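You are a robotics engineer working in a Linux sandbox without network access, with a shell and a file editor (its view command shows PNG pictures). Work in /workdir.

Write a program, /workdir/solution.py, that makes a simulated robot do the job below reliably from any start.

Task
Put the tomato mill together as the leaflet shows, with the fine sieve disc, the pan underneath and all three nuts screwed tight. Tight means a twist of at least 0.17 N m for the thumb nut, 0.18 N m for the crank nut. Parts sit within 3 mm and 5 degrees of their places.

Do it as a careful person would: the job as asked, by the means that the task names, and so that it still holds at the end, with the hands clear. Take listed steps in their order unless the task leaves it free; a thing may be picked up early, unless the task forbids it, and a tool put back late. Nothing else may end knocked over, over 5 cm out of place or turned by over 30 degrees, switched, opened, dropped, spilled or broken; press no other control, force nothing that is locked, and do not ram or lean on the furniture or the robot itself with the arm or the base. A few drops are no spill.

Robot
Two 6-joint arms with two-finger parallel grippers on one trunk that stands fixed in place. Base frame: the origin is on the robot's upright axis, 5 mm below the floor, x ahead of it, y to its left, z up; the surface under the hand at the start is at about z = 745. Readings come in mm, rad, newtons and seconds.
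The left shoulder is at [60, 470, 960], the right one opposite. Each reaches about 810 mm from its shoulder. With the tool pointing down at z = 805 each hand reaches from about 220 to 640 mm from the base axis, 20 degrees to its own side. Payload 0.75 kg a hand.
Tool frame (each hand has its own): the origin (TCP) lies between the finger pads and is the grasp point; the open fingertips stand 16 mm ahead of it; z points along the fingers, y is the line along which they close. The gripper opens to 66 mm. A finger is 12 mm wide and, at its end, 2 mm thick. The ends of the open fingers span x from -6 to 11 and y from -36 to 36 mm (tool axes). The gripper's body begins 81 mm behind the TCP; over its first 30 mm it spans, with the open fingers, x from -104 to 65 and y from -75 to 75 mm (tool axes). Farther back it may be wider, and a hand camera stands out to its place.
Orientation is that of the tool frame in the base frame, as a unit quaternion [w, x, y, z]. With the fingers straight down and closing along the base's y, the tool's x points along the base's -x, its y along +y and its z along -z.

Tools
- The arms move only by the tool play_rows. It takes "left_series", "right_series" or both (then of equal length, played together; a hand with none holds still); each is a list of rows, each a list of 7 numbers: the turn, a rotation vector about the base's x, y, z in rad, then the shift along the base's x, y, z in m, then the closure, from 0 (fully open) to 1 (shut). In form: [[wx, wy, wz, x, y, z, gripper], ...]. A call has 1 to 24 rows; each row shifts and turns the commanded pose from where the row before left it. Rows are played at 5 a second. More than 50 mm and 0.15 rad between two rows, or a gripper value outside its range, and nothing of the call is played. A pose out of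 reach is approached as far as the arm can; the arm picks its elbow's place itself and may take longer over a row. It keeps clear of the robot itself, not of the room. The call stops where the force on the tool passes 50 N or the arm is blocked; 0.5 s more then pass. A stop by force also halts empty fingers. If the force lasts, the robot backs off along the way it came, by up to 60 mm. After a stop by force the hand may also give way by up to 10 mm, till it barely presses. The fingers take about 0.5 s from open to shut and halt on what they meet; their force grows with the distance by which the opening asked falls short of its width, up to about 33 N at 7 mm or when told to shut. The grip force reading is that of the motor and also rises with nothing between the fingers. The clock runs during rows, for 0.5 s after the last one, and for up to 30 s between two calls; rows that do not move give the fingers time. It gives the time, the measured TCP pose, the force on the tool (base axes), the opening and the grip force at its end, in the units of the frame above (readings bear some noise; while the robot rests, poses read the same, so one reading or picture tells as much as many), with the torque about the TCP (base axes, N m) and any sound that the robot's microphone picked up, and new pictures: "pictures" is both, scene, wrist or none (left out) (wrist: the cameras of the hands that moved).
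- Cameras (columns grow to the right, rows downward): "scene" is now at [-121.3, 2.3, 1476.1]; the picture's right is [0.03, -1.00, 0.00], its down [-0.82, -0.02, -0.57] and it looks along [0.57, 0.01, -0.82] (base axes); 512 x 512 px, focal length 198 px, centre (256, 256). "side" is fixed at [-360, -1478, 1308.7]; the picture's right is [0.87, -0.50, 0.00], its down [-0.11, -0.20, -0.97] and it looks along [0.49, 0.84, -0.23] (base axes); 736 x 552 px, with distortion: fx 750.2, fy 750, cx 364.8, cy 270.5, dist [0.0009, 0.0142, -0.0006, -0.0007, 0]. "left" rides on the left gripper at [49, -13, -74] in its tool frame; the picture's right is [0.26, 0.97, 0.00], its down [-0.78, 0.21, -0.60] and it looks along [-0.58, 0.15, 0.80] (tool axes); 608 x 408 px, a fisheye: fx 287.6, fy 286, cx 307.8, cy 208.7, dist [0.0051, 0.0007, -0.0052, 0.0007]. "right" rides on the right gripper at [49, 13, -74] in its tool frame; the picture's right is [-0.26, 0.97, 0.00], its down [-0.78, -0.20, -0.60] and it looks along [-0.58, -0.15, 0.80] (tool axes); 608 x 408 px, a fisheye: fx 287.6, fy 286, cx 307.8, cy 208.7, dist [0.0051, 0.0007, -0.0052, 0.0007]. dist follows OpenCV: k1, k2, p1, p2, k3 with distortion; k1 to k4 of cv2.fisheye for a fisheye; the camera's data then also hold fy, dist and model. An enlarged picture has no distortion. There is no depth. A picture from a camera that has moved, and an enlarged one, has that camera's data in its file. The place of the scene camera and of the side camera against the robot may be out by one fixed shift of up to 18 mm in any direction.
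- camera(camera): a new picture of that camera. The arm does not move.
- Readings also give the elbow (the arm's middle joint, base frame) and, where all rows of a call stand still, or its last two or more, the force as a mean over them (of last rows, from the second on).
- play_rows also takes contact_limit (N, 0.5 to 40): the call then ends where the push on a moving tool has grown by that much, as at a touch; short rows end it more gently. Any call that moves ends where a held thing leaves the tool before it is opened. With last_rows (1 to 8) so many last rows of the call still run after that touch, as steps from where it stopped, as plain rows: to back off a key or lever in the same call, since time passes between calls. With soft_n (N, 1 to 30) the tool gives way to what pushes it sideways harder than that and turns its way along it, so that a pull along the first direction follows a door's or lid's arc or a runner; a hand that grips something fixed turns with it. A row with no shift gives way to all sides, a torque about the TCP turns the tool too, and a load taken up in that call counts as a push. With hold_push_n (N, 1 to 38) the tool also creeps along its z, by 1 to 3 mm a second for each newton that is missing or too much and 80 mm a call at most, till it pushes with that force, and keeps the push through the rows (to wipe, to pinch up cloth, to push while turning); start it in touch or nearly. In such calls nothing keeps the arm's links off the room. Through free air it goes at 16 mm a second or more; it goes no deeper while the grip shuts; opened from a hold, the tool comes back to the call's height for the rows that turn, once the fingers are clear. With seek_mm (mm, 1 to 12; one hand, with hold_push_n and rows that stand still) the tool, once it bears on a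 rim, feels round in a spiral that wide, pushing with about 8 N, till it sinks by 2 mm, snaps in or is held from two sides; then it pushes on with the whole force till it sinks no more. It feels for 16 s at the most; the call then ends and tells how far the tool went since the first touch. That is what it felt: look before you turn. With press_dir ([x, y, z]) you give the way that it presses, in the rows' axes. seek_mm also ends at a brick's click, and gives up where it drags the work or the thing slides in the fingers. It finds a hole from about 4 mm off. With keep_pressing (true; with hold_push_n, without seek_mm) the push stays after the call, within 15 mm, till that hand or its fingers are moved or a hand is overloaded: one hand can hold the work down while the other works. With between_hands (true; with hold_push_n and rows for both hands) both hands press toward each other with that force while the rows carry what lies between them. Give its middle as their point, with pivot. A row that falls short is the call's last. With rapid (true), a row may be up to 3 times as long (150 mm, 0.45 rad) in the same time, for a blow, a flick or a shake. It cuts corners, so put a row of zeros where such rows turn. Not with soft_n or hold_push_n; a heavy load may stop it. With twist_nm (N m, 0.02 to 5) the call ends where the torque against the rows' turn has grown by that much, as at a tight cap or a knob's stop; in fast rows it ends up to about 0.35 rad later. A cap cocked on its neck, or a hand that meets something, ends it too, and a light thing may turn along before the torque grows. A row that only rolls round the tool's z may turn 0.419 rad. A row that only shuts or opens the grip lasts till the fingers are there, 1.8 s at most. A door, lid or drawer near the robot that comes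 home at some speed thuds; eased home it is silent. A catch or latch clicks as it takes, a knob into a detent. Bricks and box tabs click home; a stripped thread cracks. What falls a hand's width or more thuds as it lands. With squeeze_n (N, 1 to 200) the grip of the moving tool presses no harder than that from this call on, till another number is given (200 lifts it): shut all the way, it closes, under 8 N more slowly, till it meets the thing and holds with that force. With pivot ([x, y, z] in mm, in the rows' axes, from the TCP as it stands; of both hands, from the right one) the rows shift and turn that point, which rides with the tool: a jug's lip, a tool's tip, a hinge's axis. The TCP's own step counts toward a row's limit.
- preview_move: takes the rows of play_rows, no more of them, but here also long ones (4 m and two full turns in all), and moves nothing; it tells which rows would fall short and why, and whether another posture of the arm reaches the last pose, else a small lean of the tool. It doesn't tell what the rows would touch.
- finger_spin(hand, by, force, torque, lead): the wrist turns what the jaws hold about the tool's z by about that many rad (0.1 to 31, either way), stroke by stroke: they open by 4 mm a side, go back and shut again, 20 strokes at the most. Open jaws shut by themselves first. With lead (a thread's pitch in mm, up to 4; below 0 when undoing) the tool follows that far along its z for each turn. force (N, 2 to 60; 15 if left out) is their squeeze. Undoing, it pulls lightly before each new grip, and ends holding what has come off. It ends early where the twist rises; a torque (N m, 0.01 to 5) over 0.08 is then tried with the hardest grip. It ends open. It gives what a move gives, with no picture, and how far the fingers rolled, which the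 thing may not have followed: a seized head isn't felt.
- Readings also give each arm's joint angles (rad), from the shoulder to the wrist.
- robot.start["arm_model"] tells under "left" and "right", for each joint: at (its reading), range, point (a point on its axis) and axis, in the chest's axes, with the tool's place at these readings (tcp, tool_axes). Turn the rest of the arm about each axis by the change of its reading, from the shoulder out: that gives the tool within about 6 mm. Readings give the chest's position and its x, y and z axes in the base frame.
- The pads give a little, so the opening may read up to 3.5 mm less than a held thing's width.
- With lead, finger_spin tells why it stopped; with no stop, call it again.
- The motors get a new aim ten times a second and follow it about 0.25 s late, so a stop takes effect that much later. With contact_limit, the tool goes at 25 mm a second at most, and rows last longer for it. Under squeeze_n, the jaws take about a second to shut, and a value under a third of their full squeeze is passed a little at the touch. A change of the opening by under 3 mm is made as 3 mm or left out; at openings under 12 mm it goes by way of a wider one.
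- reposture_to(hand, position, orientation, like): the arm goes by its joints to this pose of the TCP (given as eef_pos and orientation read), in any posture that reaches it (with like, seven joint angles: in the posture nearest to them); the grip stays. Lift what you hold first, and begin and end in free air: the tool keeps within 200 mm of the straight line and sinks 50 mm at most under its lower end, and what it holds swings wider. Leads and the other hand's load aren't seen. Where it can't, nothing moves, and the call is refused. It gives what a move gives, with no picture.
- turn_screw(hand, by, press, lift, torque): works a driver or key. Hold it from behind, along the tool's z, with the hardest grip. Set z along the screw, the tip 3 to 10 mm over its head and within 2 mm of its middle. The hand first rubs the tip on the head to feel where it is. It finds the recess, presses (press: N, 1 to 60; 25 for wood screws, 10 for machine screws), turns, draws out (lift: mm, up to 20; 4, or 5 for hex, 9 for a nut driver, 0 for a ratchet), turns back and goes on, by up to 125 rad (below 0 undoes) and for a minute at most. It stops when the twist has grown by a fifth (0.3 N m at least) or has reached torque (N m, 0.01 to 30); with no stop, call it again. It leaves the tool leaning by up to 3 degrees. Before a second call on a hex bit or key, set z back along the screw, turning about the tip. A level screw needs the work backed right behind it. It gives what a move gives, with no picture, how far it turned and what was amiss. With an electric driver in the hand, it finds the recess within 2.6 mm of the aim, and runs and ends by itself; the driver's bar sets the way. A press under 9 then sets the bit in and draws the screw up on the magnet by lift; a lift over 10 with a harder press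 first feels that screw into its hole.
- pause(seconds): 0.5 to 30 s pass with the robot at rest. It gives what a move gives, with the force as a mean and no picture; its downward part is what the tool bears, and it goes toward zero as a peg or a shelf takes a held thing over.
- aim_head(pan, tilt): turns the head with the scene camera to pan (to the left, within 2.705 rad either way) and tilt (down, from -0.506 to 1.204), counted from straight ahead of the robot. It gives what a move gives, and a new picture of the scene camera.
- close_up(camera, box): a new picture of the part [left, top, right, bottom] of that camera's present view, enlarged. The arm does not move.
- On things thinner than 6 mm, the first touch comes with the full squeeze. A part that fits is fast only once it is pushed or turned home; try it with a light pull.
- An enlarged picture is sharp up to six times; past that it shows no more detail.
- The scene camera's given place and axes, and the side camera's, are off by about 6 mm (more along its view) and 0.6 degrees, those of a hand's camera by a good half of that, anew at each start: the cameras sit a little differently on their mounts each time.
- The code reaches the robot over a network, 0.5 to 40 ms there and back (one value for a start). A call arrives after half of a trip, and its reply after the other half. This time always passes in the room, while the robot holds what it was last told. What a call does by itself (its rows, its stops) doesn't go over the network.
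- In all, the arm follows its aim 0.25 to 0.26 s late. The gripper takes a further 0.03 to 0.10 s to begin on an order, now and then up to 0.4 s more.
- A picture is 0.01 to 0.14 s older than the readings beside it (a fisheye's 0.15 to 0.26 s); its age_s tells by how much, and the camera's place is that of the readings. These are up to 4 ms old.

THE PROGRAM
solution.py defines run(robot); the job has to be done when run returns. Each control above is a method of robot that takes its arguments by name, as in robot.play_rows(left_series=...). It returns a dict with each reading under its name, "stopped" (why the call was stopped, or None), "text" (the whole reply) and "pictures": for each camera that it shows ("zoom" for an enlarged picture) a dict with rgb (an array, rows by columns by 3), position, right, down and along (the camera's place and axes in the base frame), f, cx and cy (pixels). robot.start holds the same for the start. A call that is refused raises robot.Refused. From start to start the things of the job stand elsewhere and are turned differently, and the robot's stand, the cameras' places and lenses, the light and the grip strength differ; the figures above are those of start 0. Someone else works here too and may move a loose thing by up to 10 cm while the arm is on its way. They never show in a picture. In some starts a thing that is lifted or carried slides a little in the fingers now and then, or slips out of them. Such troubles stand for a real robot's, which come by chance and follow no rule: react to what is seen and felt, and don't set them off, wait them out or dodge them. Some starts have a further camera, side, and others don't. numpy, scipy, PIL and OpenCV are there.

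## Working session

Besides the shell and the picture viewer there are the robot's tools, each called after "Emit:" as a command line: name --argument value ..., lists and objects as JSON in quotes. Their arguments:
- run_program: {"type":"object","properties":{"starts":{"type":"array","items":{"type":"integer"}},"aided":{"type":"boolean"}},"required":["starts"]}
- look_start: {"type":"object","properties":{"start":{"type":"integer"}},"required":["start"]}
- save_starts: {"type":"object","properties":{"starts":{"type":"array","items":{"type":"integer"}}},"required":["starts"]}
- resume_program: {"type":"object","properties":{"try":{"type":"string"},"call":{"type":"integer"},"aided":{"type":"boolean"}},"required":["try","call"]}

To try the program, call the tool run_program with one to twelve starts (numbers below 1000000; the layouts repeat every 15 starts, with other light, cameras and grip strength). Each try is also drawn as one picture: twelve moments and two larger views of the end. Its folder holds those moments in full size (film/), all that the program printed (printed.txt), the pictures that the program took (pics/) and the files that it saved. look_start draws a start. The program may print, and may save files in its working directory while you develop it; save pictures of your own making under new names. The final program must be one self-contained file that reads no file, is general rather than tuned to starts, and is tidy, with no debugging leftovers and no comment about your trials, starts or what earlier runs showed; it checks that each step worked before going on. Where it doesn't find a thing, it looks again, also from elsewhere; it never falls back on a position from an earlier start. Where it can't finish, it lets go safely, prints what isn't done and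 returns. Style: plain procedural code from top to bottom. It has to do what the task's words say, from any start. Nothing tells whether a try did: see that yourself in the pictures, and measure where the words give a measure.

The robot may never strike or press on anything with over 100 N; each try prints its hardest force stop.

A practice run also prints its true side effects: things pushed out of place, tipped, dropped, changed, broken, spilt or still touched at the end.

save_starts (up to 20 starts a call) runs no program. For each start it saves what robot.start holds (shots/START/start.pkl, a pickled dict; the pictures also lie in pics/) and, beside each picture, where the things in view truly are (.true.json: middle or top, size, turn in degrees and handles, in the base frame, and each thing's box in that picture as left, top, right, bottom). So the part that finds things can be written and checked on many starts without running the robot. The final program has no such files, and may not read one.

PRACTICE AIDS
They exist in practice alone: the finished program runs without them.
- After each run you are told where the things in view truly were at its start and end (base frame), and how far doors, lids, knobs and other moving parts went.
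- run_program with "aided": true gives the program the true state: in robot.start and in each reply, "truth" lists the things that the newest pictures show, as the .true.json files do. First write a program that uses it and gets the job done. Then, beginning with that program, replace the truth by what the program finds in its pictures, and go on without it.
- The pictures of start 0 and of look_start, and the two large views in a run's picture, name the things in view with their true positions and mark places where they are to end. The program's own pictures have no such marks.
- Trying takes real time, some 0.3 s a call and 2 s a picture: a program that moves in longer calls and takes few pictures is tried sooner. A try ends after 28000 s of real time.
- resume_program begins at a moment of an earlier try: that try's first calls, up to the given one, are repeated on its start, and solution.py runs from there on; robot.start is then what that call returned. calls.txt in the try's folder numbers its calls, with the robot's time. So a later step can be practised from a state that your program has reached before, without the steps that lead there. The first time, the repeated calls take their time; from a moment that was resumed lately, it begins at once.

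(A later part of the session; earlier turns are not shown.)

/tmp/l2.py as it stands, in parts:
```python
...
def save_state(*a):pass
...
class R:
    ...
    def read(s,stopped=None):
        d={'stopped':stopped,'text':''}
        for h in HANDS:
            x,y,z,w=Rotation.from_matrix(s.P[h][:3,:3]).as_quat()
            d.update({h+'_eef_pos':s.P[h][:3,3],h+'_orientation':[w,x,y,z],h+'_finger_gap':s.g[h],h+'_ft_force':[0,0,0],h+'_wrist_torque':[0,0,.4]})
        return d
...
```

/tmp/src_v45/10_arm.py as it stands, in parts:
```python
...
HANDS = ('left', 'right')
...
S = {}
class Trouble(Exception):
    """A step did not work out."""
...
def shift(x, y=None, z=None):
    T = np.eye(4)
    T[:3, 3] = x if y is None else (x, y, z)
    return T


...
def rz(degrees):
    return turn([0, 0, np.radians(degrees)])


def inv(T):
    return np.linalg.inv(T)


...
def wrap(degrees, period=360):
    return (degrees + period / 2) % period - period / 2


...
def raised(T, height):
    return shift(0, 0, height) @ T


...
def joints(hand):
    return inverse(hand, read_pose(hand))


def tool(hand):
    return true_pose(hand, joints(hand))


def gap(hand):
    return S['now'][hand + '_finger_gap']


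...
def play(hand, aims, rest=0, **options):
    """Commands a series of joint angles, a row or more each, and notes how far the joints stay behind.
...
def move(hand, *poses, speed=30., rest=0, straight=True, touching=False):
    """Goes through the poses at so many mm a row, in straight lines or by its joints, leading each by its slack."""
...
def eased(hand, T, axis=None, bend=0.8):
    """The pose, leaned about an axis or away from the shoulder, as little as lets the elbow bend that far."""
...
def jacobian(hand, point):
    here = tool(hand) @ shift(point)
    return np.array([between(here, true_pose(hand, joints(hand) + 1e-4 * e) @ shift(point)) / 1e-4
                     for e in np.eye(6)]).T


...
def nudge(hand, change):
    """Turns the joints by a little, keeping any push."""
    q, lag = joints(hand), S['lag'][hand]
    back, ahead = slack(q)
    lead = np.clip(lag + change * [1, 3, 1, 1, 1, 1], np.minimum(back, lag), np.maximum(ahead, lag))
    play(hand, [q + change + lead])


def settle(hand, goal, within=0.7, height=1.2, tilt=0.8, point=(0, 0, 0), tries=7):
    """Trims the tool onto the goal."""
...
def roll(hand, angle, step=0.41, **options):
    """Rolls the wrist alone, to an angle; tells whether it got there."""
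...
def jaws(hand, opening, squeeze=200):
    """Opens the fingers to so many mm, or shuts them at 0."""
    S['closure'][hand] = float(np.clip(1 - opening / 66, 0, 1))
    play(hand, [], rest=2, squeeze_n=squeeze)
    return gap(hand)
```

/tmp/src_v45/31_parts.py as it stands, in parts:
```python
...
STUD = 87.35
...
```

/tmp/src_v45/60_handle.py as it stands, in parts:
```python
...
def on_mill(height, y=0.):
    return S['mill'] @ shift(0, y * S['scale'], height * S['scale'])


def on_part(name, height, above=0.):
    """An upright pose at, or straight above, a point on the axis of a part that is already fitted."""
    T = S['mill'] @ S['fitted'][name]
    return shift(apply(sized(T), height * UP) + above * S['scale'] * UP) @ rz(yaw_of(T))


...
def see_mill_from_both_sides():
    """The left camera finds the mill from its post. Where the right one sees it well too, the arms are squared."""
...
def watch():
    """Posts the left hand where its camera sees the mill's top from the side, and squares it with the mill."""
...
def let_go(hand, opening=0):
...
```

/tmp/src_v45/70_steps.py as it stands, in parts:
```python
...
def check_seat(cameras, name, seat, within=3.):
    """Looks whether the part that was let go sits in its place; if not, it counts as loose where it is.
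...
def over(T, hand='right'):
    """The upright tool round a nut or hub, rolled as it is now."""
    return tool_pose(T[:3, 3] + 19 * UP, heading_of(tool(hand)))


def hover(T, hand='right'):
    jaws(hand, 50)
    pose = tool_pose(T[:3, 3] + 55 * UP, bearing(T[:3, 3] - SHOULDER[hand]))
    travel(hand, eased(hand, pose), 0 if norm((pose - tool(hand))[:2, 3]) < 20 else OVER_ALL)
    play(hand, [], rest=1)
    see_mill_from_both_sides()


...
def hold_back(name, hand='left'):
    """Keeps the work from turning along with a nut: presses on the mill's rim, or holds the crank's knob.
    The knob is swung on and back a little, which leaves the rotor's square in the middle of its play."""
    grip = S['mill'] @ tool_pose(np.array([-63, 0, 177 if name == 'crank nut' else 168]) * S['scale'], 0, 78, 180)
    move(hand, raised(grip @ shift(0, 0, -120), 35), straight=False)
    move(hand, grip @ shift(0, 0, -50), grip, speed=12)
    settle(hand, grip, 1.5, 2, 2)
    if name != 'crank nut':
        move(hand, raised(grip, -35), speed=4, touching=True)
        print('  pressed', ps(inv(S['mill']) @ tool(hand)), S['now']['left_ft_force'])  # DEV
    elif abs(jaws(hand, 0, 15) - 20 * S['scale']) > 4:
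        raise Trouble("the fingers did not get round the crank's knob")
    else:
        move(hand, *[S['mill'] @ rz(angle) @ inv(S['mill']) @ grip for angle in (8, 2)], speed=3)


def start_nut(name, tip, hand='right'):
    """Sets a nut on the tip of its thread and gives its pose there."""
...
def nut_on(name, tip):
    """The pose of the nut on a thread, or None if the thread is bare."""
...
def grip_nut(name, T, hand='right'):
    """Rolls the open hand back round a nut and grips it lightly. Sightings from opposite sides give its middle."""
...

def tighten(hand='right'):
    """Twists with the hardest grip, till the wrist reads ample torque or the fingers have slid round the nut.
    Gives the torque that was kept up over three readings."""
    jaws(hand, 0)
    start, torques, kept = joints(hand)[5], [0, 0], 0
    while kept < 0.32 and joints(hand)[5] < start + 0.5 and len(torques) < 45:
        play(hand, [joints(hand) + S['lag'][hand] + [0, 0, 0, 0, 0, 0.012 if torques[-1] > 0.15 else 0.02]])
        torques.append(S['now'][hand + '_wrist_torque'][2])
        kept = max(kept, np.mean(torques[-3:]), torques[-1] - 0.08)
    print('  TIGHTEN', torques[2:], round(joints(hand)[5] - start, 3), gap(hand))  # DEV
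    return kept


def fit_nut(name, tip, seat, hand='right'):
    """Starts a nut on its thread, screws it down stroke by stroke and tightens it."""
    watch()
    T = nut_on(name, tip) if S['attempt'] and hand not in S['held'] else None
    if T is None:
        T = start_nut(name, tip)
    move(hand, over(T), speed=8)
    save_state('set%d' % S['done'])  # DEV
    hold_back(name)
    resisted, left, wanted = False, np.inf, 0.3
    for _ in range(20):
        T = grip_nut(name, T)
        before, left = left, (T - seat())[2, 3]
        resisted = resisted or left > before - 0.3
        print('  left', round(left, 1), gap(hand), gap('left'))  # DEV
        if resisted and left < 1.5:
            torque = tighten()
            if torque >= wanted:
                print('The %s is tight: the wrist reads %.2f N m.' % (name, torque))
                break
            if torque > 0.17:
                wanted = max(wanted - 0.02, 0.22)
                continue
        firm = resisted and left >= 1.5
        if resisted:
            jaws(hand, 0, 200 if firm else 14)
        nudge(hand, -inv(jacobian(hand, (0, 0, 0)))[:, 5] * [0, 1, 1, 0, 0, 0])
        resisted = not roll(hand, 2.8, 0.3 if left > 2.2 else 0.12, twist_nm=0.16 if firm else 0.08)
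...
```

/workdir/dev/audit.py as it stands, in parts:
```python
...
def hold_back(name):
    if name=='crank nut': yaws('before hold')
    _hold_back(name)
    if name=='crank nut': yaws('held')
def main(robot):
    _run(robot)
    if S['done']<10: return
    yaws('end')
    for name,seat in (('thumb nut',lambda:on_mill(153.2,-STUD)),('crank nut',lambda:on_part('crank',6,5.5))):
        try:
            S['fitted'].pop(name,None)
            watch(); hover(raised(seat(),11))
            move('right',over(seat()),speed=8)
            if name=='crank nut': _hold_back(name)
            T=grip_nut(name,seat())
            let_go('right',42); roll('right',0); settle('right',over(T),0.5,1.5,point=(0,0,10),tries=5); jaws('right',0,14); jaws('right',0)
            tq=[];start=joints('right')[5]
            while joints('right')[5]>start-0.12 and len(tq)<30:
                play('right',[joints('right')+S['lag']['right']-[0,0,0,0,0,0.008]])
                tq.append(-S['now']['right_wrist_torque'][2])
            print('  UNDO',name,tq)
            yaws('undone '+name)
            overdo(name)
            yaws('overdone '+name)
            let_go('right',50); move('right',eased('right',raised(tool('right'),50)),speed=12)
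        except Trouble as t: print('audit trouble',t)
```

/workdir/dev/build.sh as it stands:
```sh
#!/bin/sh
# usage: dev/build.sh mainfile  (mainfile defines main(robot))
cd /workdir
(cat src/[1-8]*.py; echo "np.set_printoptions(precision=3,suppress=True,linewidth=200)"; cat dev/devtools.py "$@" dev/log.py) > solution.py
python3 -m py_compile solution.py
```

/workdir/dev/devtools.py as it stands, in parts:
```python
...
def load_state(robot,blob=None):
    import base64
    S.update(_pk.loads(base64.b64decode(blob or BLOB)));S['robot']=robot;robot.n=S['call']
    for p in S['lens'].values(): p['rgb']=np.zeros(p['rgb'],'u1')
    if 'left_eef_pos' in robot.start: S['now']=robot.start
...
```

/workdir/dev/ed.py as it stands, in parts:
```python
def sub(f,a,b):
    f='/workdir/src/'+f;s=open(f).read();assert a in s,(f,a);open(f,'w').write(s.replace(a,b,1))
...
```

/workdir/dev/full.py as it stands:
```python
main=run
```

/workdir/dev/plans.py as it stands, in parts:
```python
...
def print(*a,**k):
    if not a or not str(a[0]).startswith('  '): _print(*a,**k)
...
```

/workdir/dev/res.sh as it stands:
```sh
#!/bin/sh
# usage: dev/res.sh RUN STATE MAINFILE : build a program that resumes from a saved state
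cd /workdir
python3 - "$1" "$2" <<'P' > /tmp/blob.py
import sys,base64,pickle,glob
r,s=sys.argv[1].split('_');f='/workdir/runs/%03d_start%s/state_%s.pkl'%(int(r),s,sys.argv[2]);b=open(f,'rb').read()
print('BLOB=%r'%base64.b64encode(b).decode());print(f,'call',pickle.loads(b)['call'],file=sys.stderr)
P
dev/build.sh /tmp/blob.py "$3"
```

```bash
cd /workdir && cat src/80_run.py && sed -n '/^def roll/,/^def [a-z_]*(/p' src/10_arm.py && sed -n '/^def play/,/^def [a-z_]*(/p' src/10_arm.py && sed -n '/^def nudge/,/^def [a-z_]*(/p' src/10_arm.py && sed -n '/^def jaws/,/^def [a-z_]*(/p' src/10_arm.py && sed -n 100,137p src/70_steps.py; sed -n 1,20p src/70_steps.py
```

```text
def crank_seat():
    """On the rotor's square, in the quarter turn that suits the right arm."""
    seat = on_part('rotor', 79)
    return seat @ rz(90 * round(wrap(45 - yaw_of(seat)) / 90))


STEPS = (
    ('pan', fit_pan),
    ('fine sieve disc', lambda: fit_part('disc', 'left', lambda: on_mill(75.3), 14)),
    ('rotor', lambda: fit_part('rotor', 'right', lambda: on_part('disc', 3.6), 26)),
    ('spring', lambda: fit_part('spring', 'right', lambda: on_part('rotor', 75, -41), 78)),
    ('cross bar', lambda: fit_part('bar', 'right', lambda: on_mill(145.7), 42)),
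    ('first thumb nut', lambda: fit_nut('thumb nut', lambda: on_mill(164.4, -STUD), lambda: on_mill(153.2, -STUD))),
    ('second thumb nut', lambda: fit_nut('thumb nut', lambda: on_mill(164.4, STUD), lambda: on_mill(153.2, STUD))),
    ('crank', lambda: fit_part('crank', 'right', crank_seat, 31)),
    ('knob to the front', turn_crank),
    ('crank nut', lambda: fit_nut('crank nut', lambda: on_part('crank', 6, 15.5), lambda: on_part('crank', 6, 5.5))),
)


def persist(step):
    """Tries a step several times, drawing back and looking afresh after each failure."""
    for S['attempt'] in range(10):
        try:
            if S['attempt']:
                if S['attempt'] % 2 == 0 or any(map(has_slid, HANDS)):
                    clear_away()
                park('right')
                park('left')
                find_mill()
            fetch_mill()
            return step()
        except Trouble as trouble:
            print('Trying again, as %s.' % trouble)
            save_state('trouble%d_%d' % (S['done'], S['attempt']))  # DEV
            if S['attempt'] >= globals().get('PATIENCE', 9): break  # DEV
    raise Trouble('a step failed again and again')


def run(robot):
    S.update(scale=1.02, missed=0, stops=0, done=0, loose={}, tried={}, fitted={}, held={}, holding={}, width={})
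    S.update({'taken from': {}, 'let go': []})
    try:
        if 'BLOB' in globals(): load_state(robot)  # DEV
        else:  # DEV
            take_stock(calibrate(robot))
        for _, step in STEPS[S['done']:globals().get('LAST')]:
            save_state(str(S['done']))  # DEV
            persist(step)
            S['done'] += 1
    except Trouble as trouble:
        print('Giving up, as %s. Not done: %s.' % (trouble, ', '.join(name for name, _ in STEPS[S['done']:])))
    for _ in range(3):
        try:
            return clear_away()
        except Trouble as trouble:
            print('While clearing away, %s.' % trouble)
def roll(hand, angle, step=0.41, **options):
    """Rolls the wrist alone, to an angle; tells whether it got there."""
    aim = joints(hand) + S['lag'][hand]
    count = int(abs(angle - aim[5]) / step) + 1
    row = np.r_[forward(hand, aim)[:3, 2] * (angle - aim[5]) / count, 0, 0, 0, S['closure'][hand]].tolist()
    stopped = any(send(hand, [row] * min(count - first, 24), **options) for first in range(0, count, 24))
    S['lag'][hand] = slack(aim).mean(0) if stopped else np.r_[aim[:5], angle] - joints(hand)
    return not stopped


def jaws(hand, opening, squeeze=200):
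def play(hand, aims, rest=0, **options):
    """Commands a series of joint angles, a row or more each, and notes how far the joints stay behind.
    A stretched arm's shoulder goes slowly, or its effort would read as a force on the tool."""
    last = forward(hand, joints(hand) + S['lag'][hand])
    rows = []
    for q in aims:
        pose, before = forward(hand, q), inverse(hand, last)
        step = between(last, pose)
        effort = abs(q[1] - before[1]) / max(min(q[2], before[2]) ** 3, 0.6) * min(1 + S['stops'] / 2, 3)
        count = int(max(norm(step[:3]) / 0.148, norm(step[3:]) / 49, effort / 0.018)) + 1
        rows += [np.r_[step[:3] / count, step[3:] / count / 1000, S['closure'][hand]].tolist()] * count
        last = pose
    rows += [[0.] * 6 + [S['closure'][hand]]] * rest
    for first in range(0, len(rows), 24):
        stopped = send(hand, rows[first:first + 24], **options)
        if stopped:
            S['lag'][hand] = slack(joints(hand)).mean(0)
            S['stops'] += 'force' in stopped
            raise Trouble('the %s arm stopped: %s' % (hand, stopped))
    S['lag'][hand] = inverse(hand, last) - joints(hand)


def move(hand, *poses, speed=30., rest=0, straight=True, touching=False):
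def nudge(hand, change):
    """Turns the joints by a little, keeping any push."""
    q, lag = joints(hand), S['lag'][hand]
    back, ahead = slack(q)
    lead = np.clip(lag + change * [1, 3, 1, 1, 1, 1], np.minimum(back, lag), np.maximum(ahead, lag))
    play(hand, [q + change + lead])


def settle(hand, goal, within=0.7, height=1.2, tilt=0.8, point=(0, 0, 0), tries=7):
def jaws(hand, opening, squeeze=200):
    """Opens the fingers to so many mm, or shuts them at 0."""
    S['closure'][hand] = float(np.clip(1 - opening / 66, 0, 1))
    play(hand, [], rest=2, squeeze_n=squeeze)
    return gap(hand)




def over(T, hand='right'):
    """The upright tool round a nut or hub, rolled as it is now."""
    return tool_pose(T[:3, 3] + 19 * UP, heading_of(tool(hand)))


def hover(T, hand='right'):
    jaws(hand, 50)
    pose = tool_pose(T[:3, 3] + 55 * UP, bearing(T[:3, 3] - SHOULDER[hand]))
    travel(hand, eased(hand, pose), 0 if norm((pose - tool(hand))[:2, 3]) < 20 else OVER_ALL)
    play(hand, [], rest=1)
    see_mill_from_both_sides()


def turn_crank(hand='right'):
    """Turns the crank by its hub till the knob is almost at the front, where the left hand can take it."""
    watch()
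    for _ in range(4):
        hover(on_part('crank', 0))
        views = [look(camera, on_part('crank', 15)[:3, 3], 70) for camera in HANDS]
        poses = [T @ SAG for T in turned(on_part('crank', 0), range(0, 360, 2))]
        T = best_fit(views, 'crank', [scan(views, SHAPES['crank'], poses, 2, 1)[1], poses[0]], LYING, 0.45)[1]
        S['fitted']['crank'] = inv(S['mill']) @ T
        angle = wrap(yaw_of(S['fitted']['crank']) + 14)
        if abs(angle) < 6:
            return
        move(hand, over(raised(T, 38)), speed=10)
        roll(hand, -np.radians(angle) / 2)
        jaws(hand, 36)
        move(hand, over(raised(T, 3)), speed=8)
        settle(hand, over(raised(T, 3)))
        jaws(hand, 0, 20)
        S['fitted']['crank'] = S['fitted']['crank'] @ rz(-angle)
        roll(hand, joints(hand)[5] + np.radians(angle), 0.15, twist_nm=0.25)
        let_go(hand)
    raise Trouble('the crank does not turn to the front')

# ---------------------------------------------------------------- the steps

SAG = ry(-3.5)


def check_seat(cameras, name, seat, within=3.):
    """Looks whether the part that was let go sits in its place; if not, it counts as loose where it is.
    The crank sags until its nut is on."""
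    T = seat() @ rz(yaw_of(inv(seat()) @ S['let go'][0][1]))
    expected = T @ SAG if name == 'crank' else T
    T = see(cameras, name, expected, LYING, 12 if name == 'pan' else 4, 4)
    miss = between(T, seat())
    print('  FITTED', name, ps(inv(S['mill']) @ T), miss[3:].round(1))  # DEV
    if norm(miss[3:]) > within or tilt_of(inv(expected) @ T) > 4 or (name == 'pan' and abs(miss[2]) > 0.05):
        S['loose'][name] = [T]
        raise Trouble('the %s does not sit in its place' % name)
    S['fitted'][name], S['let go'] = inv(S['mill']) @ T, []


def bring(hand, T):
```

```bash
cd /workdir && cat > dev/creep.py <<'E'
def main(robot):
    load_state(robot)
    name,seat='thumb nut',lambda:on_mill(153.2,STUD)
    S['fitted'].pop(name,None)
    watch(); hover(raised(seat(),11))
    move('right',over(seat()),speed=8)
    T=grip_nut(name,seat())
    let_go('right',42); roll('right',0); settle('right',over(T),0.5,1.5,point=(0,0,10),tries=5); jaws('right',0,14); jaws('right',0)
    def nuts():
        print('  NUTS',[(t['name'],t['centre'],t['yaw']) for c in ('scene','left') for t in S['robot'].camera(camera=c).get('truth',[]) if 'nut' in t['name'] or 'frame' in t['name']])
    nuts()
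    print('  ',[step(0.008) for _ in range(12)]); nuts()
    let_go('right',50); move('right',eased('right',raised(tool('right'),50)),speed=12)
    name,seat='crank nut',lambda:on_part('crank',6,5.5)
    watch(); hover(raised(seat(),11))
    move('right',over(seat()),speed=8)
    hold_back(name)
    T=grip_nut(name,seat()); jaws('right',0)
    yaws('gripped')
    for k in range(14):
        print('  ',[step(0.03) for _ in range(8)]); yaws('on %d'%k)
    nuts()
    let_go('right',50); move('right',eased('right',raised(tool('right'),50)),speed=12)
    let_go('left',66); S['robot'].pause(seconds=10)
    yaws('free'); nuts()
    move('right',over(seat()),speed=8); jaws('left',0,15)
    T=grip_nut(name,seat()); jaws('right',0)
    for k in range(3):
        print('  ',[step(0.02) for _ in range(6)]); yaws('again %d'%k)
E
cat > dev/yaws.py <<'E'
def yaws(tag):
    d={t['name']:t for t in S['robot'].camera(camera='scene').get('truth',[])}
    if not all(n in d for n in ('crank','paddle rotor','crank nut','mill frame')): d.update({t['name']:t for t in S['robot'].camera(camera='left').get('truth',[])})
    g=lambda n:d.get(n,{}).get('yaw',np.nan)
    N=S['now']
    print('  YAW',tag,'c-m %.0f c-r %.0f n-r %.0f'%(wrap(g('crank')-g('mill frame')),wrap(g('crank')-g('paddle rotor'),90),wrap(g('crank nut')-g('paddle rotor'))),'roll %.1f'%np.degrees(joints('right')[5]),'tq',N['right_wrist_torque'][2],'tilt',[d.get(n,{}).get('tilt') for n in ('paddle rotor','crank')],'mill',d.get('mill frame',{}).get('centre'),'FR',N['right_ft_force'],gap('left'),gap('right'))
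def step(a,rest=0):
    play('right',[joints('right')+S['lag']['right']+[0,0,0,0,0,a]],rest)
    h=''.join(l for l in S['now']['text'].split('\n') if 'heard' in l)
    return (S['now']['right_wrist_torque'][2],h) if h else S['now']['right_wrist_torque'][2]
E
cat dev/yaws.py dev/creep.py > /tmp/m.py; sh dev/res.sh 45_57 at1219 /tmp/m.py; grep -l heard runs/043*/calls.txt | head -2; grep -h -i "heard\|sound" runs/04*/out.txt | sort | uniq -c | sort -rn | head -5
```

```text
/workdir/runs/045_start57/state_at1219.pkl call 1219
```

Emit:
resume_program --try "045_start57" --call 1219 --aided true

```text
start 57: the program ran to its end; ended at 1835 s after 257 calls; force stops 0; side effects: mill crank is still touched; mill knob is still touched; picture: runs/050_start57/film.png
truly, at the start (base frame, mm): mill frame middle [637.0, 63.0, 833.0], turned -92.0 degrees; catch pan middle [625.0, 417.0, 780.0], turned -94.0 degrees; fine sieve disc middle [526.0, 277.0, 767.0], turned -94.0 degrees; paddle rotor middle [614.0, -142.0, 814.0], turned -92.0 degrees; coil spring middle [634.0, -280.0, 775.0], turned -92.0 degrees; cross bar middle [509.0, -192.0, 771.0], turned -92.0 degrees; crank middle [586.0, -239.0, 777.0], turned -92.0 degrees; thumb nut middle [448.0, -116.0, 764.0], turned -92.0 degrees; thumb nut middle [446.0, -185.0, 764.0], turned -92.0 degrees; crank nut middle [443.0, -258.0, 766.0], turned -92.0 degrees; crank board middle [544.0, -193.0, 762.0], turned -92.0 degrees; pan board middle [604.0, 345.0, 753.0], turned -94.0 degrees
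truly, at the end (base frame, mm): mill frame middle [276.0, -46.0, 833.0], turned 178.0 degrees; catch pan middle [279.0, -7.0, 779.0], turned 178.0 degrees; fine sieve disc middle [276.0, -46.0, 835.0], turned -138.0 degrees; paddle rotor middle [276.0, -45.0, 882.0], turned 167.0 degrees; coil spring middle [277.0, -46.0, 881.0], turned -171.0 degrees; cross bar middle [277.0, -46.0, 903.0], turned 178.0 degrees; crank middle [281.0, -15.0, 931.0], turned 170.0 degrees; thumb nut middle [366.0, -50.0, 914.0], turned -67.0 degrees; thumb nut middle [186.0, -42.0, 914.0], turned -32.0 degrees; crank nut middle [276.0, -45.0, 932.0], turned -173.0 degrees; crank board middle [543.0, -193.0, 762.0], turned -92.0 degrees
real 497 cpu 5
```

```bash
cd /workdir && grep -v "see " runs/050_start57/out.txt | cut -c1-330
```

```text
1257   NUTS [('mill frame', [282.0, -52.0, 833.0], 178.0), ('thumb nut', [372.0, -55.0, 914.0], -66.0), ('thumb nut', [192.0, -48.0, 914.0], -32.0), ('crank nut', [282.0, -51.0, 932.0], -22.0), ('mill frame', [282.0, -52.0, 833.0], 178.0), ('thumb nut', [372.0, -55.0, 914.0], -66.0), ('thumb nut', [192.0, -48.0, 914.0], -32.0), 
1269    [0.08, 0.1, 0.17, 0.15, 0.2, 0.25, 0.23, 0.21, 0.16, 0.18, 0.15, 0.17]
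1271   NUTS [('mill frame', [282.0, -52.0, 833.0], 178.0), ('thumb nut', [372.0, -55.0, 914.0], -67.0), ('thumb nut', [192.0, -48.0, 914.0], -32.0), ('crank nut', [282.0, -51.0, 932.0], -22.0), ('mill frame', [282.0, -52.0, 833.0], 178.0), ('thumb nut', [372.0, -55.0, 914.0], -67.0), ('thumb nut', [192.0, -48.0, 914.0], -32.0), 
1301   YAW gripped c-m 2 c-r 3 n-r 164 roll -157.4 tq 0.05 tilt [2, 2] mill [282.0, -52.0, 833.0] FR [-4.1, -8.0, 0.4] 19.9 24.4
1309    [0.08, 0.07, 0.1, 0.08, 0.1, 0.15, 0.07, 0.14]
1310   YAW on 0 c-m 2 c-r 3 n-r 151 roll -145.3 tq 0.14 tilt [2, 2] mill [282.0, -52.0, 833.0] FR [-0.7, -2.8, -0.7] 19.9 24.4
1318    [0.08, 0.07, 0.09, 0.2, 0.08, 0.04, 0.21, 0.18]
1319   YAW on 1 c-m 1 c-r 2 n-r 138 roll -131.4 tq 0.18 tilt [1, 1] mill [282.0, -52.0, 833.0] FR [0.9, 0.5, 1.6] 19.9 24.4
1327    [0.19, 0.23, 0.25, 0.21, 0.27, 0.23, 0.26, 0.21]
1328   YAW on 2 c-m 1 c-r 3 n-r 125 roll -117.6 tq 0.21 tilt [1, 1] mill [282.0, -52.0, 833.0] FR [0.5, 2.0, 1.3] 19.9 24.4
1336    [0.25, 0.27, 0.2, 0.26, 0.25, 0.2, 0.3, 0.18]
1337   YAW on 3 c-m 1 c-r 3 n-r 111 roll -104.1 tq 0.18 tilt [1, 1] mill [282.0, -52.0, 833.0] FR [0.5, 1.4, 0.1] 19.9 24.4
1345    [0.22, 0.32, 0.25, 0.27, 0.32, 0.27, 0.27, 0.25]
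1346   YAW on 4 c-m 0 c-r 3 n-r 99 roll -90.5 tq 0.25 tilt [1, 1] mill [282.0, -52.0, 833.0] FR [-1.4, -3.9, -0.3] 19.9 24.4
1354    [0.27, 0.29, 0.31, 0.3, 0.31, 0.3, 0.36, 0.24]
1355   YAW on 5 c-m 0 c-r 3 n-r 86 roll -76.8 tq 0.24 tilt [1, 1] mill [282.0, -52.0, 833.0] FR [4.2, 8.7, 5.4] 19.9 24.4
1363    [0.29, 0.29, 0.4, 0.29, 0.31, 0.37, 0.4, 0.29]
1364   YAW on 6 c-m -1 c-r 3 n-r 73 roll -63.3 tq 0.29 tilt [1, 1] mill [282.0, -52.0, 833.0] FR [2.0, 6.9, 5.9] 19.9 24.4
1372    [0.38, 0.39, 0.35, 0.38, 0.37, 0.34, 0.33, 0.34]
1373   YAW on 7 c-m -1 c-r 3 n-r 62 roll -50.1 tq 0.34 tilt [1, 1] mill [282.0, -51.0, 833.0] FR [0.3, -0.8, 0.5] 19.9 24.4
1381    [0.4, 0.43, 0.35, 0.34, 0.34, 0.36, 0.38, 0.38]
1382   YAW on 8 c-m -2 c-r 3 n-r 57 roll -36.2 tq 0.38 tilt [1, 1] mill [282.0, -51.0, 833.0] FR [0.9, 1.0, -0.1] 19.9 24.1
1390    [0.42, 0.41, 0.39, 0.4, 0.42, 0.44, 0.45, 0.43]
1391   YAW on 9 c-m -3 c-r 4 n-r 48 roll -22.6 tq 0.43 tilt [1, 1] mill [281.0, -51.0, 833.0] FR [1.6, 3.4, 0.2] 19.9 24.1
1399    [0.46, 0.41, 0.46, 0.42, 0.45, 0.34, 0.49, 0.4]
1400   YAW on 10 c-m -6 c-r 3 n-r 38 roll -8.6 tq 0.4 tilt [1, 1] mill [280.0, -50.0, 833.0] FR [3.1, 6.7, 0.7] 19.3 24.1
1408    [0.43, 0.44, 0.47, 0.48, 0.45, 0.49, 0.48, 0.54]
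1409   YAW on 11 c-m -9 c-r 4 n-r 34 roll 4.8 tq 0.54 tilt [1, 1] mill [279.0, -48.0, 833.0] FR [0.7, 3.7, 0.2] 19.1 24.4
1417    [0.57, 0.56, 0.54, 0.53, 0.55, 0.54, 0.44, 0.45]
1418   YAW on 12 c-m -10 c-r 4 n-r 31 roll 19.0 tq 0.45 tilt [1, 1] mill [279.0, -47.0, 833.0] FR [-0.7, 2.9, -1.5] 19.1 24.1
1426    [0.4, 0.32, 0.35, 0.48, 0.44, 0.46, 0.48, 0.15]
1427   YAW on 13 c-m -11 c-r 3 n-r 29 roll 33.2 tq 0.15 tilt [1, 1] mill [278.0, -46.0, 833.0] FR [-4.3, -6.7, 0.0] 19.1 23.7
1429   NUTS [('mill frame', [278.0, -46.0, 833.0], 178.0), ('thumb nut', [369.0, -50.0, 914.0], -67.0), ('thumb nut', [188.0, -42.0, 914.0], -32.0), ('crank nut', [279.0, -45.0, 932.0], -167.0), ('mill frame', [278.0, -46.0, 833.0], 178.0), ('thumb nut', [369.0, -50.0, 914.0], -67.0), ('thumb nut', [188.0, -42.0, 914.0], -32.0),
1438   YAW free c-m -9 c-r 3 n-r 29 roll 34.1 tq 0.03 tilt [0, 0] mill [278.0, -46.0, 833.0] FR [0.1, 0.6, -6.2] 65.9 50.4
1440   NUTS [('mill frame', [278.0, -46.0, 833.0], 178.0), ('thumb nut', [369.0, -50.0, 914.0], -67.0), ('thumb nut', [188.0, -42.0, 914.0], -32.0), ('crank nut', [279.0, -47.0, 932.0], -165.0), ('mill frame', [278.0, -46.0, 833.0], 178.0), ('thumb nut', [369.0, -50.0, 914.0], -67.0), ('thumb nut', [188.0, -42.0, 914.0], -32.0),
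1461    [0.17, 0.29, 0.34, 0.42, 0.41, 0.45]
1462   YAW again 0 c-m -4 c-r 4 n-r 29 roll -153.6 tq 0.45 tilt [0, 0] mill [278.0, -46.0, 833.0] FR [2.2, 0.7, -0.1] 17.8 23.7
1468    [0.47, 0.54, 0.44, 0.5, 0.49, 0.52]
1469   YAW again 1 c-m -7 c-r 4 n-r 26 roll -146.7 tq 0.52 tilt [0, 0] mill [276.0, -46.0, 833.0] FR [2.0, 3.0, 0.0] 17.6 23.7
1475    [0.54, 0.58, 0.58, 0.49, 0.54, 0.58]
1476   YAW again 2 c-m -8 c-r 3 n-r 20 roll -140.2 tq 0.58 tilt [0, 0] mill [276.0, -46.0, 833.0] FR [0.6, 0.1, 0.2] 17.6 23.7
1476 real 497 cpu 5
```

```bash
cd /workdir && cat > /tmp/ed1.py <<'E'
exec(open('dev/ed.py').read())
s=open('src/70_steps.py').read()
a=s.index('def tighten(')
s=s[:a]+'''def tighten(hand='right'):
    """Twists with the hardest grip, till the wrist reads ample torque or the torque has stopped growing, as when
    the fingers slide round the nut. Gives the torque that was kept up over three readings."""
    jaws(hand, 0)
    grew_at, torques, kept = joints(hand)[5], [0, 0], 0
    while kept < 0.32 and joints(hand)[5] < grew_at + 0.5 and len(torques) < 150:
        play(hand, [joints(hand) + S['lag'][hand] + [0, 0, 0, 0, 0, 0.014 if torques[-1] > 0.2 else 0.02]])
        torques.append(S['now'][hand + '_wrist_torque'][2])
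        torque = max(np.mean(torques[-3:]), torques[-1] - 0.08)
        if torque > kept:
            kept, grew_at = torque, joints(hand)[5]
    print('  TIGHTEN', torques[2:], round(joints(hand)[5] + 2.75, 3), gap(hand))  # DEV
    return kept


def screw_down(name, T, seat, resisted=False, hand='right'):
    """Screws a nut down its thread stroke by stroke, from its pose T, and tightens it."""
    move(hand, over(T), speed=8)
    save_state('set%d' % S['done'])  # DEV
    hold_back(name)
    left, wanted = np.inf, 0.3
    for _ in range(20):
        T = grip_nut(name, T)
        before, left = left, (T - seat())[2, 3]
        resisted = resisted or left > before - 0.3
        print('  left', round(left, 1), gap(hand), gap('left'))  # DEV
        if resisted and left < 1.5:
            torque = tighten()
            if torque >= wanted:
                print('The %s is tight: the wrist reads %.2f N m.' % (name, torque))
                break
            if torque > 0.17:
                wanted = max(wanted - 0.02, 0.22)
                continue
        firm = resisted and left >= 1.5
        if resisted:
            jaws(hand, 0, 200 if firm else 14)
        nudge(hand, -inv(jacobian(hand, (0, 0, 0)))[:, 5] * [0, 1, 1, 0, 0, 0])
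        resisted = not roll(hand, 2.8, 0.3 if left > 2.2 else 0.12, twist_nm=0.16 if firm else 0.08)
        T = raised(T, 0 if resisted else -0.9)
    else:
        raise Trouble('the %s does not come tight' % name)
    let_go(hand, 50)
    move(hand, eased(hand, raised(tool(hand), 40)), speed=12)
    let_go('left', 66)
    move('left', raised(tool('left'), 10), raised(tool('left') @ shift(0, 0, -90), 10), speed=15, rest=1)
    see_mill_from_both_sides()
    S['let go'] = [(name, seat())]
    check_seat(HANDS, name, seat)


def fit_nut(name, tip, seat):
    watch()
    T = nut_on(name, tip) if S['attempt'] and 'right' not in S['held'] else None
    screw_down(name, start_nut(name, tip) if T is None else T, seat)


def retighten(name, seat):
    """Tightens a nut once more: it goes slack as the part under it settles after the hands have let go."""
    S['fitted'].pop(name, None)
    watch()
    hover(raised(seat(), 10))
    screw_down(name, seat(), seat, resisted=True)

'''
s=s.replace('''    """Keeps the work from turning along with a nut: presses on the mill's rim, or holds the crank's knob.
    The knob is swung on and back a little, which leaves the rotor's square in the middle of its play."""''','''    """Keeps the work from turning along with a nut: presses on the mill's rim, or holds the crank's knob,
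    a little past the front since the arm gives way to the twist."""''')
s=s.replace('''        move(hand, *[S['mill'] @ rz(angle) @ inv(S['mill']) @ grip for angle in (8, 2)], speed=3)''','''        move(hand, S['mill'] @ rz(2) @ inv(S['mill']) @ grip, speed=3)''')
open('src/70_steps.py','w').write(s)
E
python3 /tmp/ed1.py; grep -n "S\['loose'\]\|S\['fitted'\]\|S\['let go'\]" src/*.py | cut -c1-190; sed -n '/^def watch/,/^def [a-z_]*(/p' src/*.py; sed -n '/^def clear_away/,/^def [a-z_]*(/p' src/*.py; diff /tmp/src_v42/70_steps.py src/70_steps.py | head -40
```

```text
src/50_find.py:108:    T = S['loose'][name].pop(0) if S['loose'].get(name) else look_for(hand, name)
src/50_find.py:125:                S['loose'][name] = likeliest(name, search(view, name, standing(name, range(-16, 17, 8))), 1)
src/50_find.py:126:            for bar in S['loose']['bar']:
src/50_find.py:129:                    S['loose'][name] = likeliest(name, seen, 1 + (name == 'thumb nut'))
src/60_handle.py:16:    T = S['mill'] @ S['fitted'][name]
src/60_handle.py:22:    return ([(SHAPES[name], S['mill'] @ T) for name, T in dict(S['fitted'], frame=np.eye(4)).items()]
src/60_handle.py:28:    loose = [(S['holding'][hand], tool(hand) @ T) for hand, T in S['held'].items()] + S['let go']
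src/60_handle.py:271:    S['taken from'][hand], S['let go'] = T, []
src/60_handle.py:374:        S['let go'] = [(S['holding'][hand], tool(hand) @ S['held'].pop(hand))]
src/60_handle.py:387:    S['loose'].setdefault(S['holding'][hand], []).insert(0, T)
src/70_steps.py:9:    T = seat() @ rz(yaw_of(inv(seat()) @ S['let go'][0][1]))
src/70_steps.py:15:        S['loose'][name] = [T]
src/70_steps.py:17:    S['fitted'][name], S['let go'] = inv(S['mill']) @ T, []
src/70_steps.py:48:    grip = grip_on('pan', 0, 45 if 'bar' in S['fitted'] else 15)
src/70_steps.py:50:    S['let go'] = [('pan', T)]
src/70_steps.py:62:            S['loose']['pan'] = [nose_up(-135, 0)]
src/70_steps.py:66:    S['loose']['pan'] = [seat()]
src/70_steps.py:86:        rotor = see(HANDS, 'rotor', S['mill'] @ S['fitted']['rotor'], [0.5, 0.5, 5, 1, 1, 0.3], 1, 20)
src/70_steps.py:87:        S['fitted']['rotor'] = inv(S['mill']) @ rotor
src/70_steps.py:88:    S['loose'][name] = [turned_seat()]
src/70_steps.py:123:        S['fitted']['crank'] = inv(S['mill']) @ T
src/70_steps.py:124:        angle = wrap(yaw_of(S['fitted']['crank']) + 14)
src/70_steps.py:133:        S['fitted']['crank'] = S['fitted']['crank'] @ rz(-angle)
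src/70_steps.py:239:    S['let go'] = [(name, seat())]
src/70_steps.py:251:    S['fitted'].pop(name, None)
def watch():
    """Posts the left hand where its camera sees the mill's top from the side, and squares it with the mill."""
    post = S['mill'] @ tool_pose([-190, 0, 240], 5, 61)
    if norm((post - tool('left'))[:3, 3]) > 25:
        jaws('left', 66)
        travel('left', post, OVER_ALL)
        play('left', [], rest=2)
        T = see(['left'], 'frame', S['mill'], [0.5, 0.5, 1, 3, 3, 3], 5, least=0.5)
        S['base']['left'] = S['mill'] @ inv(T) @ S['base']['left']


# ---------------------------------------------------------------- picking and placing

OVER_ALL = 250

# Where the pads grip each part, how wide it is there, the headings that the tool may have, and its greatest lean.
ANY_WAY = range(0, 360, 10)
GRIPS = {'pan': ([-112, 0, 33], 15.8, [0], 45),
         'disc': ([0, 0, 12.5], 17.1, ANY_WAY, 10),
         'rotor': ([0, 0, 71], 11.3, ANY_WAY, 50),
         'spring': ([0, 0, 25], 17.7, ANY_WAY, 55),
         'bar': ([0, 0, 5], 24.5, [90, -90], 40),
         'thumb nut': ([0, 0, 10.5], 23.6, ANY_WAY, 55),
         'crank': ([0, 0, 10], 20.2, [-10, 0, 10, 20], 30),
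         'knob': ([-58.1, 0, 22], 20.7, ANY_WAY, 60),
         'crank nut': ([0, 0, 11], 24.7, ANY_WAY, 55)}


def grip_on(place, heading, lean):
def clear_away():
    """Puts back what the hands hold and parks them."""
    for hand in HANDS[::-1]:
        if holds(hand):
            put_down(hand, S['taken from'][hand])
        park(hand)


# ---------------------------------------------------------------- moving the mill

# The way, in mm, over which the mill swings round by one radian when it is drawn by its side.
TRAIL = 110


def trailing(aside, goal):
140c140,141
<     """Keeps the work from turning along with a nut: holds the crank's knob, or presses on the mill's rim."""
---
>     """Keeps the work from turning along with a nut: presses on the mill's rim, or holds the crank's knob,
>     a little past the front since the arm gives way to the twist."""
149a151,152
>     else:
>         move(hand, S['mill'] @ rz(2) @ inv(S['mill']) @ grip, speed=3)
190,191c193,194
<     """Twists with the hardest grip, till the wrist reads ample torque or the fingers have slid round the nut.
<     Gives the torque that was kept up."""
---
>     """Twists with the hardest grip, till the wrist reads ample torque or the torque has stopped growing, as when
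>     the fingers slide round the nut. Gives the torque that was kept up over three readings."""
193,195c196,198
<     start, torques = joints(hand)[5], [0, 0]
<     while joints(hand)[5] < start + 0.5 and min(torques[-2:]) < 0.3 and torques[-1] < 0.37 and len(torques) < 45:
<         play(hand, [joints(hand) + S['lag'][hand] + [0, 0, 0, 0, 0, 0.012 if torques[-1] > 0.15 else 0.02]])
---
>     grew_at, torques, kept = joints(hand)[5], [0, 0], 0
>     while kept < 0.32 and joints(hand)[5] < grew_at + 0.5 and len(torques) < 150:
>         play(hand, [joints(hand) + S['lag'][hand] + [0, 0, 0, 0, 0, 0.014 if torques[-1] > 0.2 else 0.02]])
197,199c200,204
<     print('  TIGHTEN', torques[2:], round(joints(hand)[5] - start, 3), gap(hand))  # DEV
<     print('TIGHT', sorted(torques)[-3:], round(joints(hand)[5] - start, 2))  # DEV
<     return max(sorted(torques)[-2], torques[-1] - 0.07)
---
>         torque = max(np.mean(torques[-3:]), torques[-1] - 0.08)
>         if torque > kept:
>             kept, grew_at = torque, joints(hand)[5]
>     print('  TIGHTEN', torques[2:], round(joints(hand)[5] + 2.75, 3), gap(hand))  # DEV
>     return kept
202,207c207,208
< def fit_nut(name, tip, seat, hand='right'):
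<     """Starts a nut on its thread, screws it down stroke by stroke and tightens it."""
<     watch()
<     T = nut_on(name, tip) if S['attempt'] and hand not in S['held'] else None
<     if T is None:
<         T = start_nut(name, tip)
---
```

```bash
cd /workdir && cat > /tmp/ed2.py <<'E'
exec(open('dev/ed.py').read())
sub('80_run.py',"""lambda: on_part('crank', 6, 5.5))),
)""","""lambda: on_part('crank', 6, 5.5))),
    ('last twist of the crank nut', lambda: retighten('crank nut', lambda: on_part('crank', 6, 5.5))),
)""")
E
python3 /tmp/ed2.py; sed -i "s/if S\['done'\]<10: return/if S['done']<11: return/; s/on_mill(153.2,-STUD)/on_mill(153.2,STUD)/" dev/audit.py; grep -n "done'\]\|LAST" src/*.py dev/full.py dev/audit.py | cut -c1-160; sh dev/build.sh dev/audit.py && python3 -c "import ast;ast.parse(open('/workdir/solution.py').read())" && tail -5 src/70_steps.py && rm -rf /tmp/src_v51 && cp -r src /tmp/src_v51
```

```text
src/70_steps.py:210:    save_state('set%d' % S['done'])  # DEV
src/80_run.py:36:            save_state('trouble%d_%d' % (S['done'], S['attempt']))  # DEV
src/80_run.py:48:        for _, step in STEPS[S['done']:globals().get('LAST')]:
src/80_run.py:49:            save_state(str(S['done']))  # DEV
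src/80_run.py:51:            S['done'] += 1
src/80_run.py:53:        print('Giving up, as %s. Not done: %s.' % (trouble, ', '.join(name for name, _ in STEPS[S['done']:])))
dev/audit.py:25:    if S['done']<11: return
    S['fitted'].pop(name, None)
    watch()
    hover(raised(seat(), 10))
    screw_down(name, seat(), seat, resisted=True)
```

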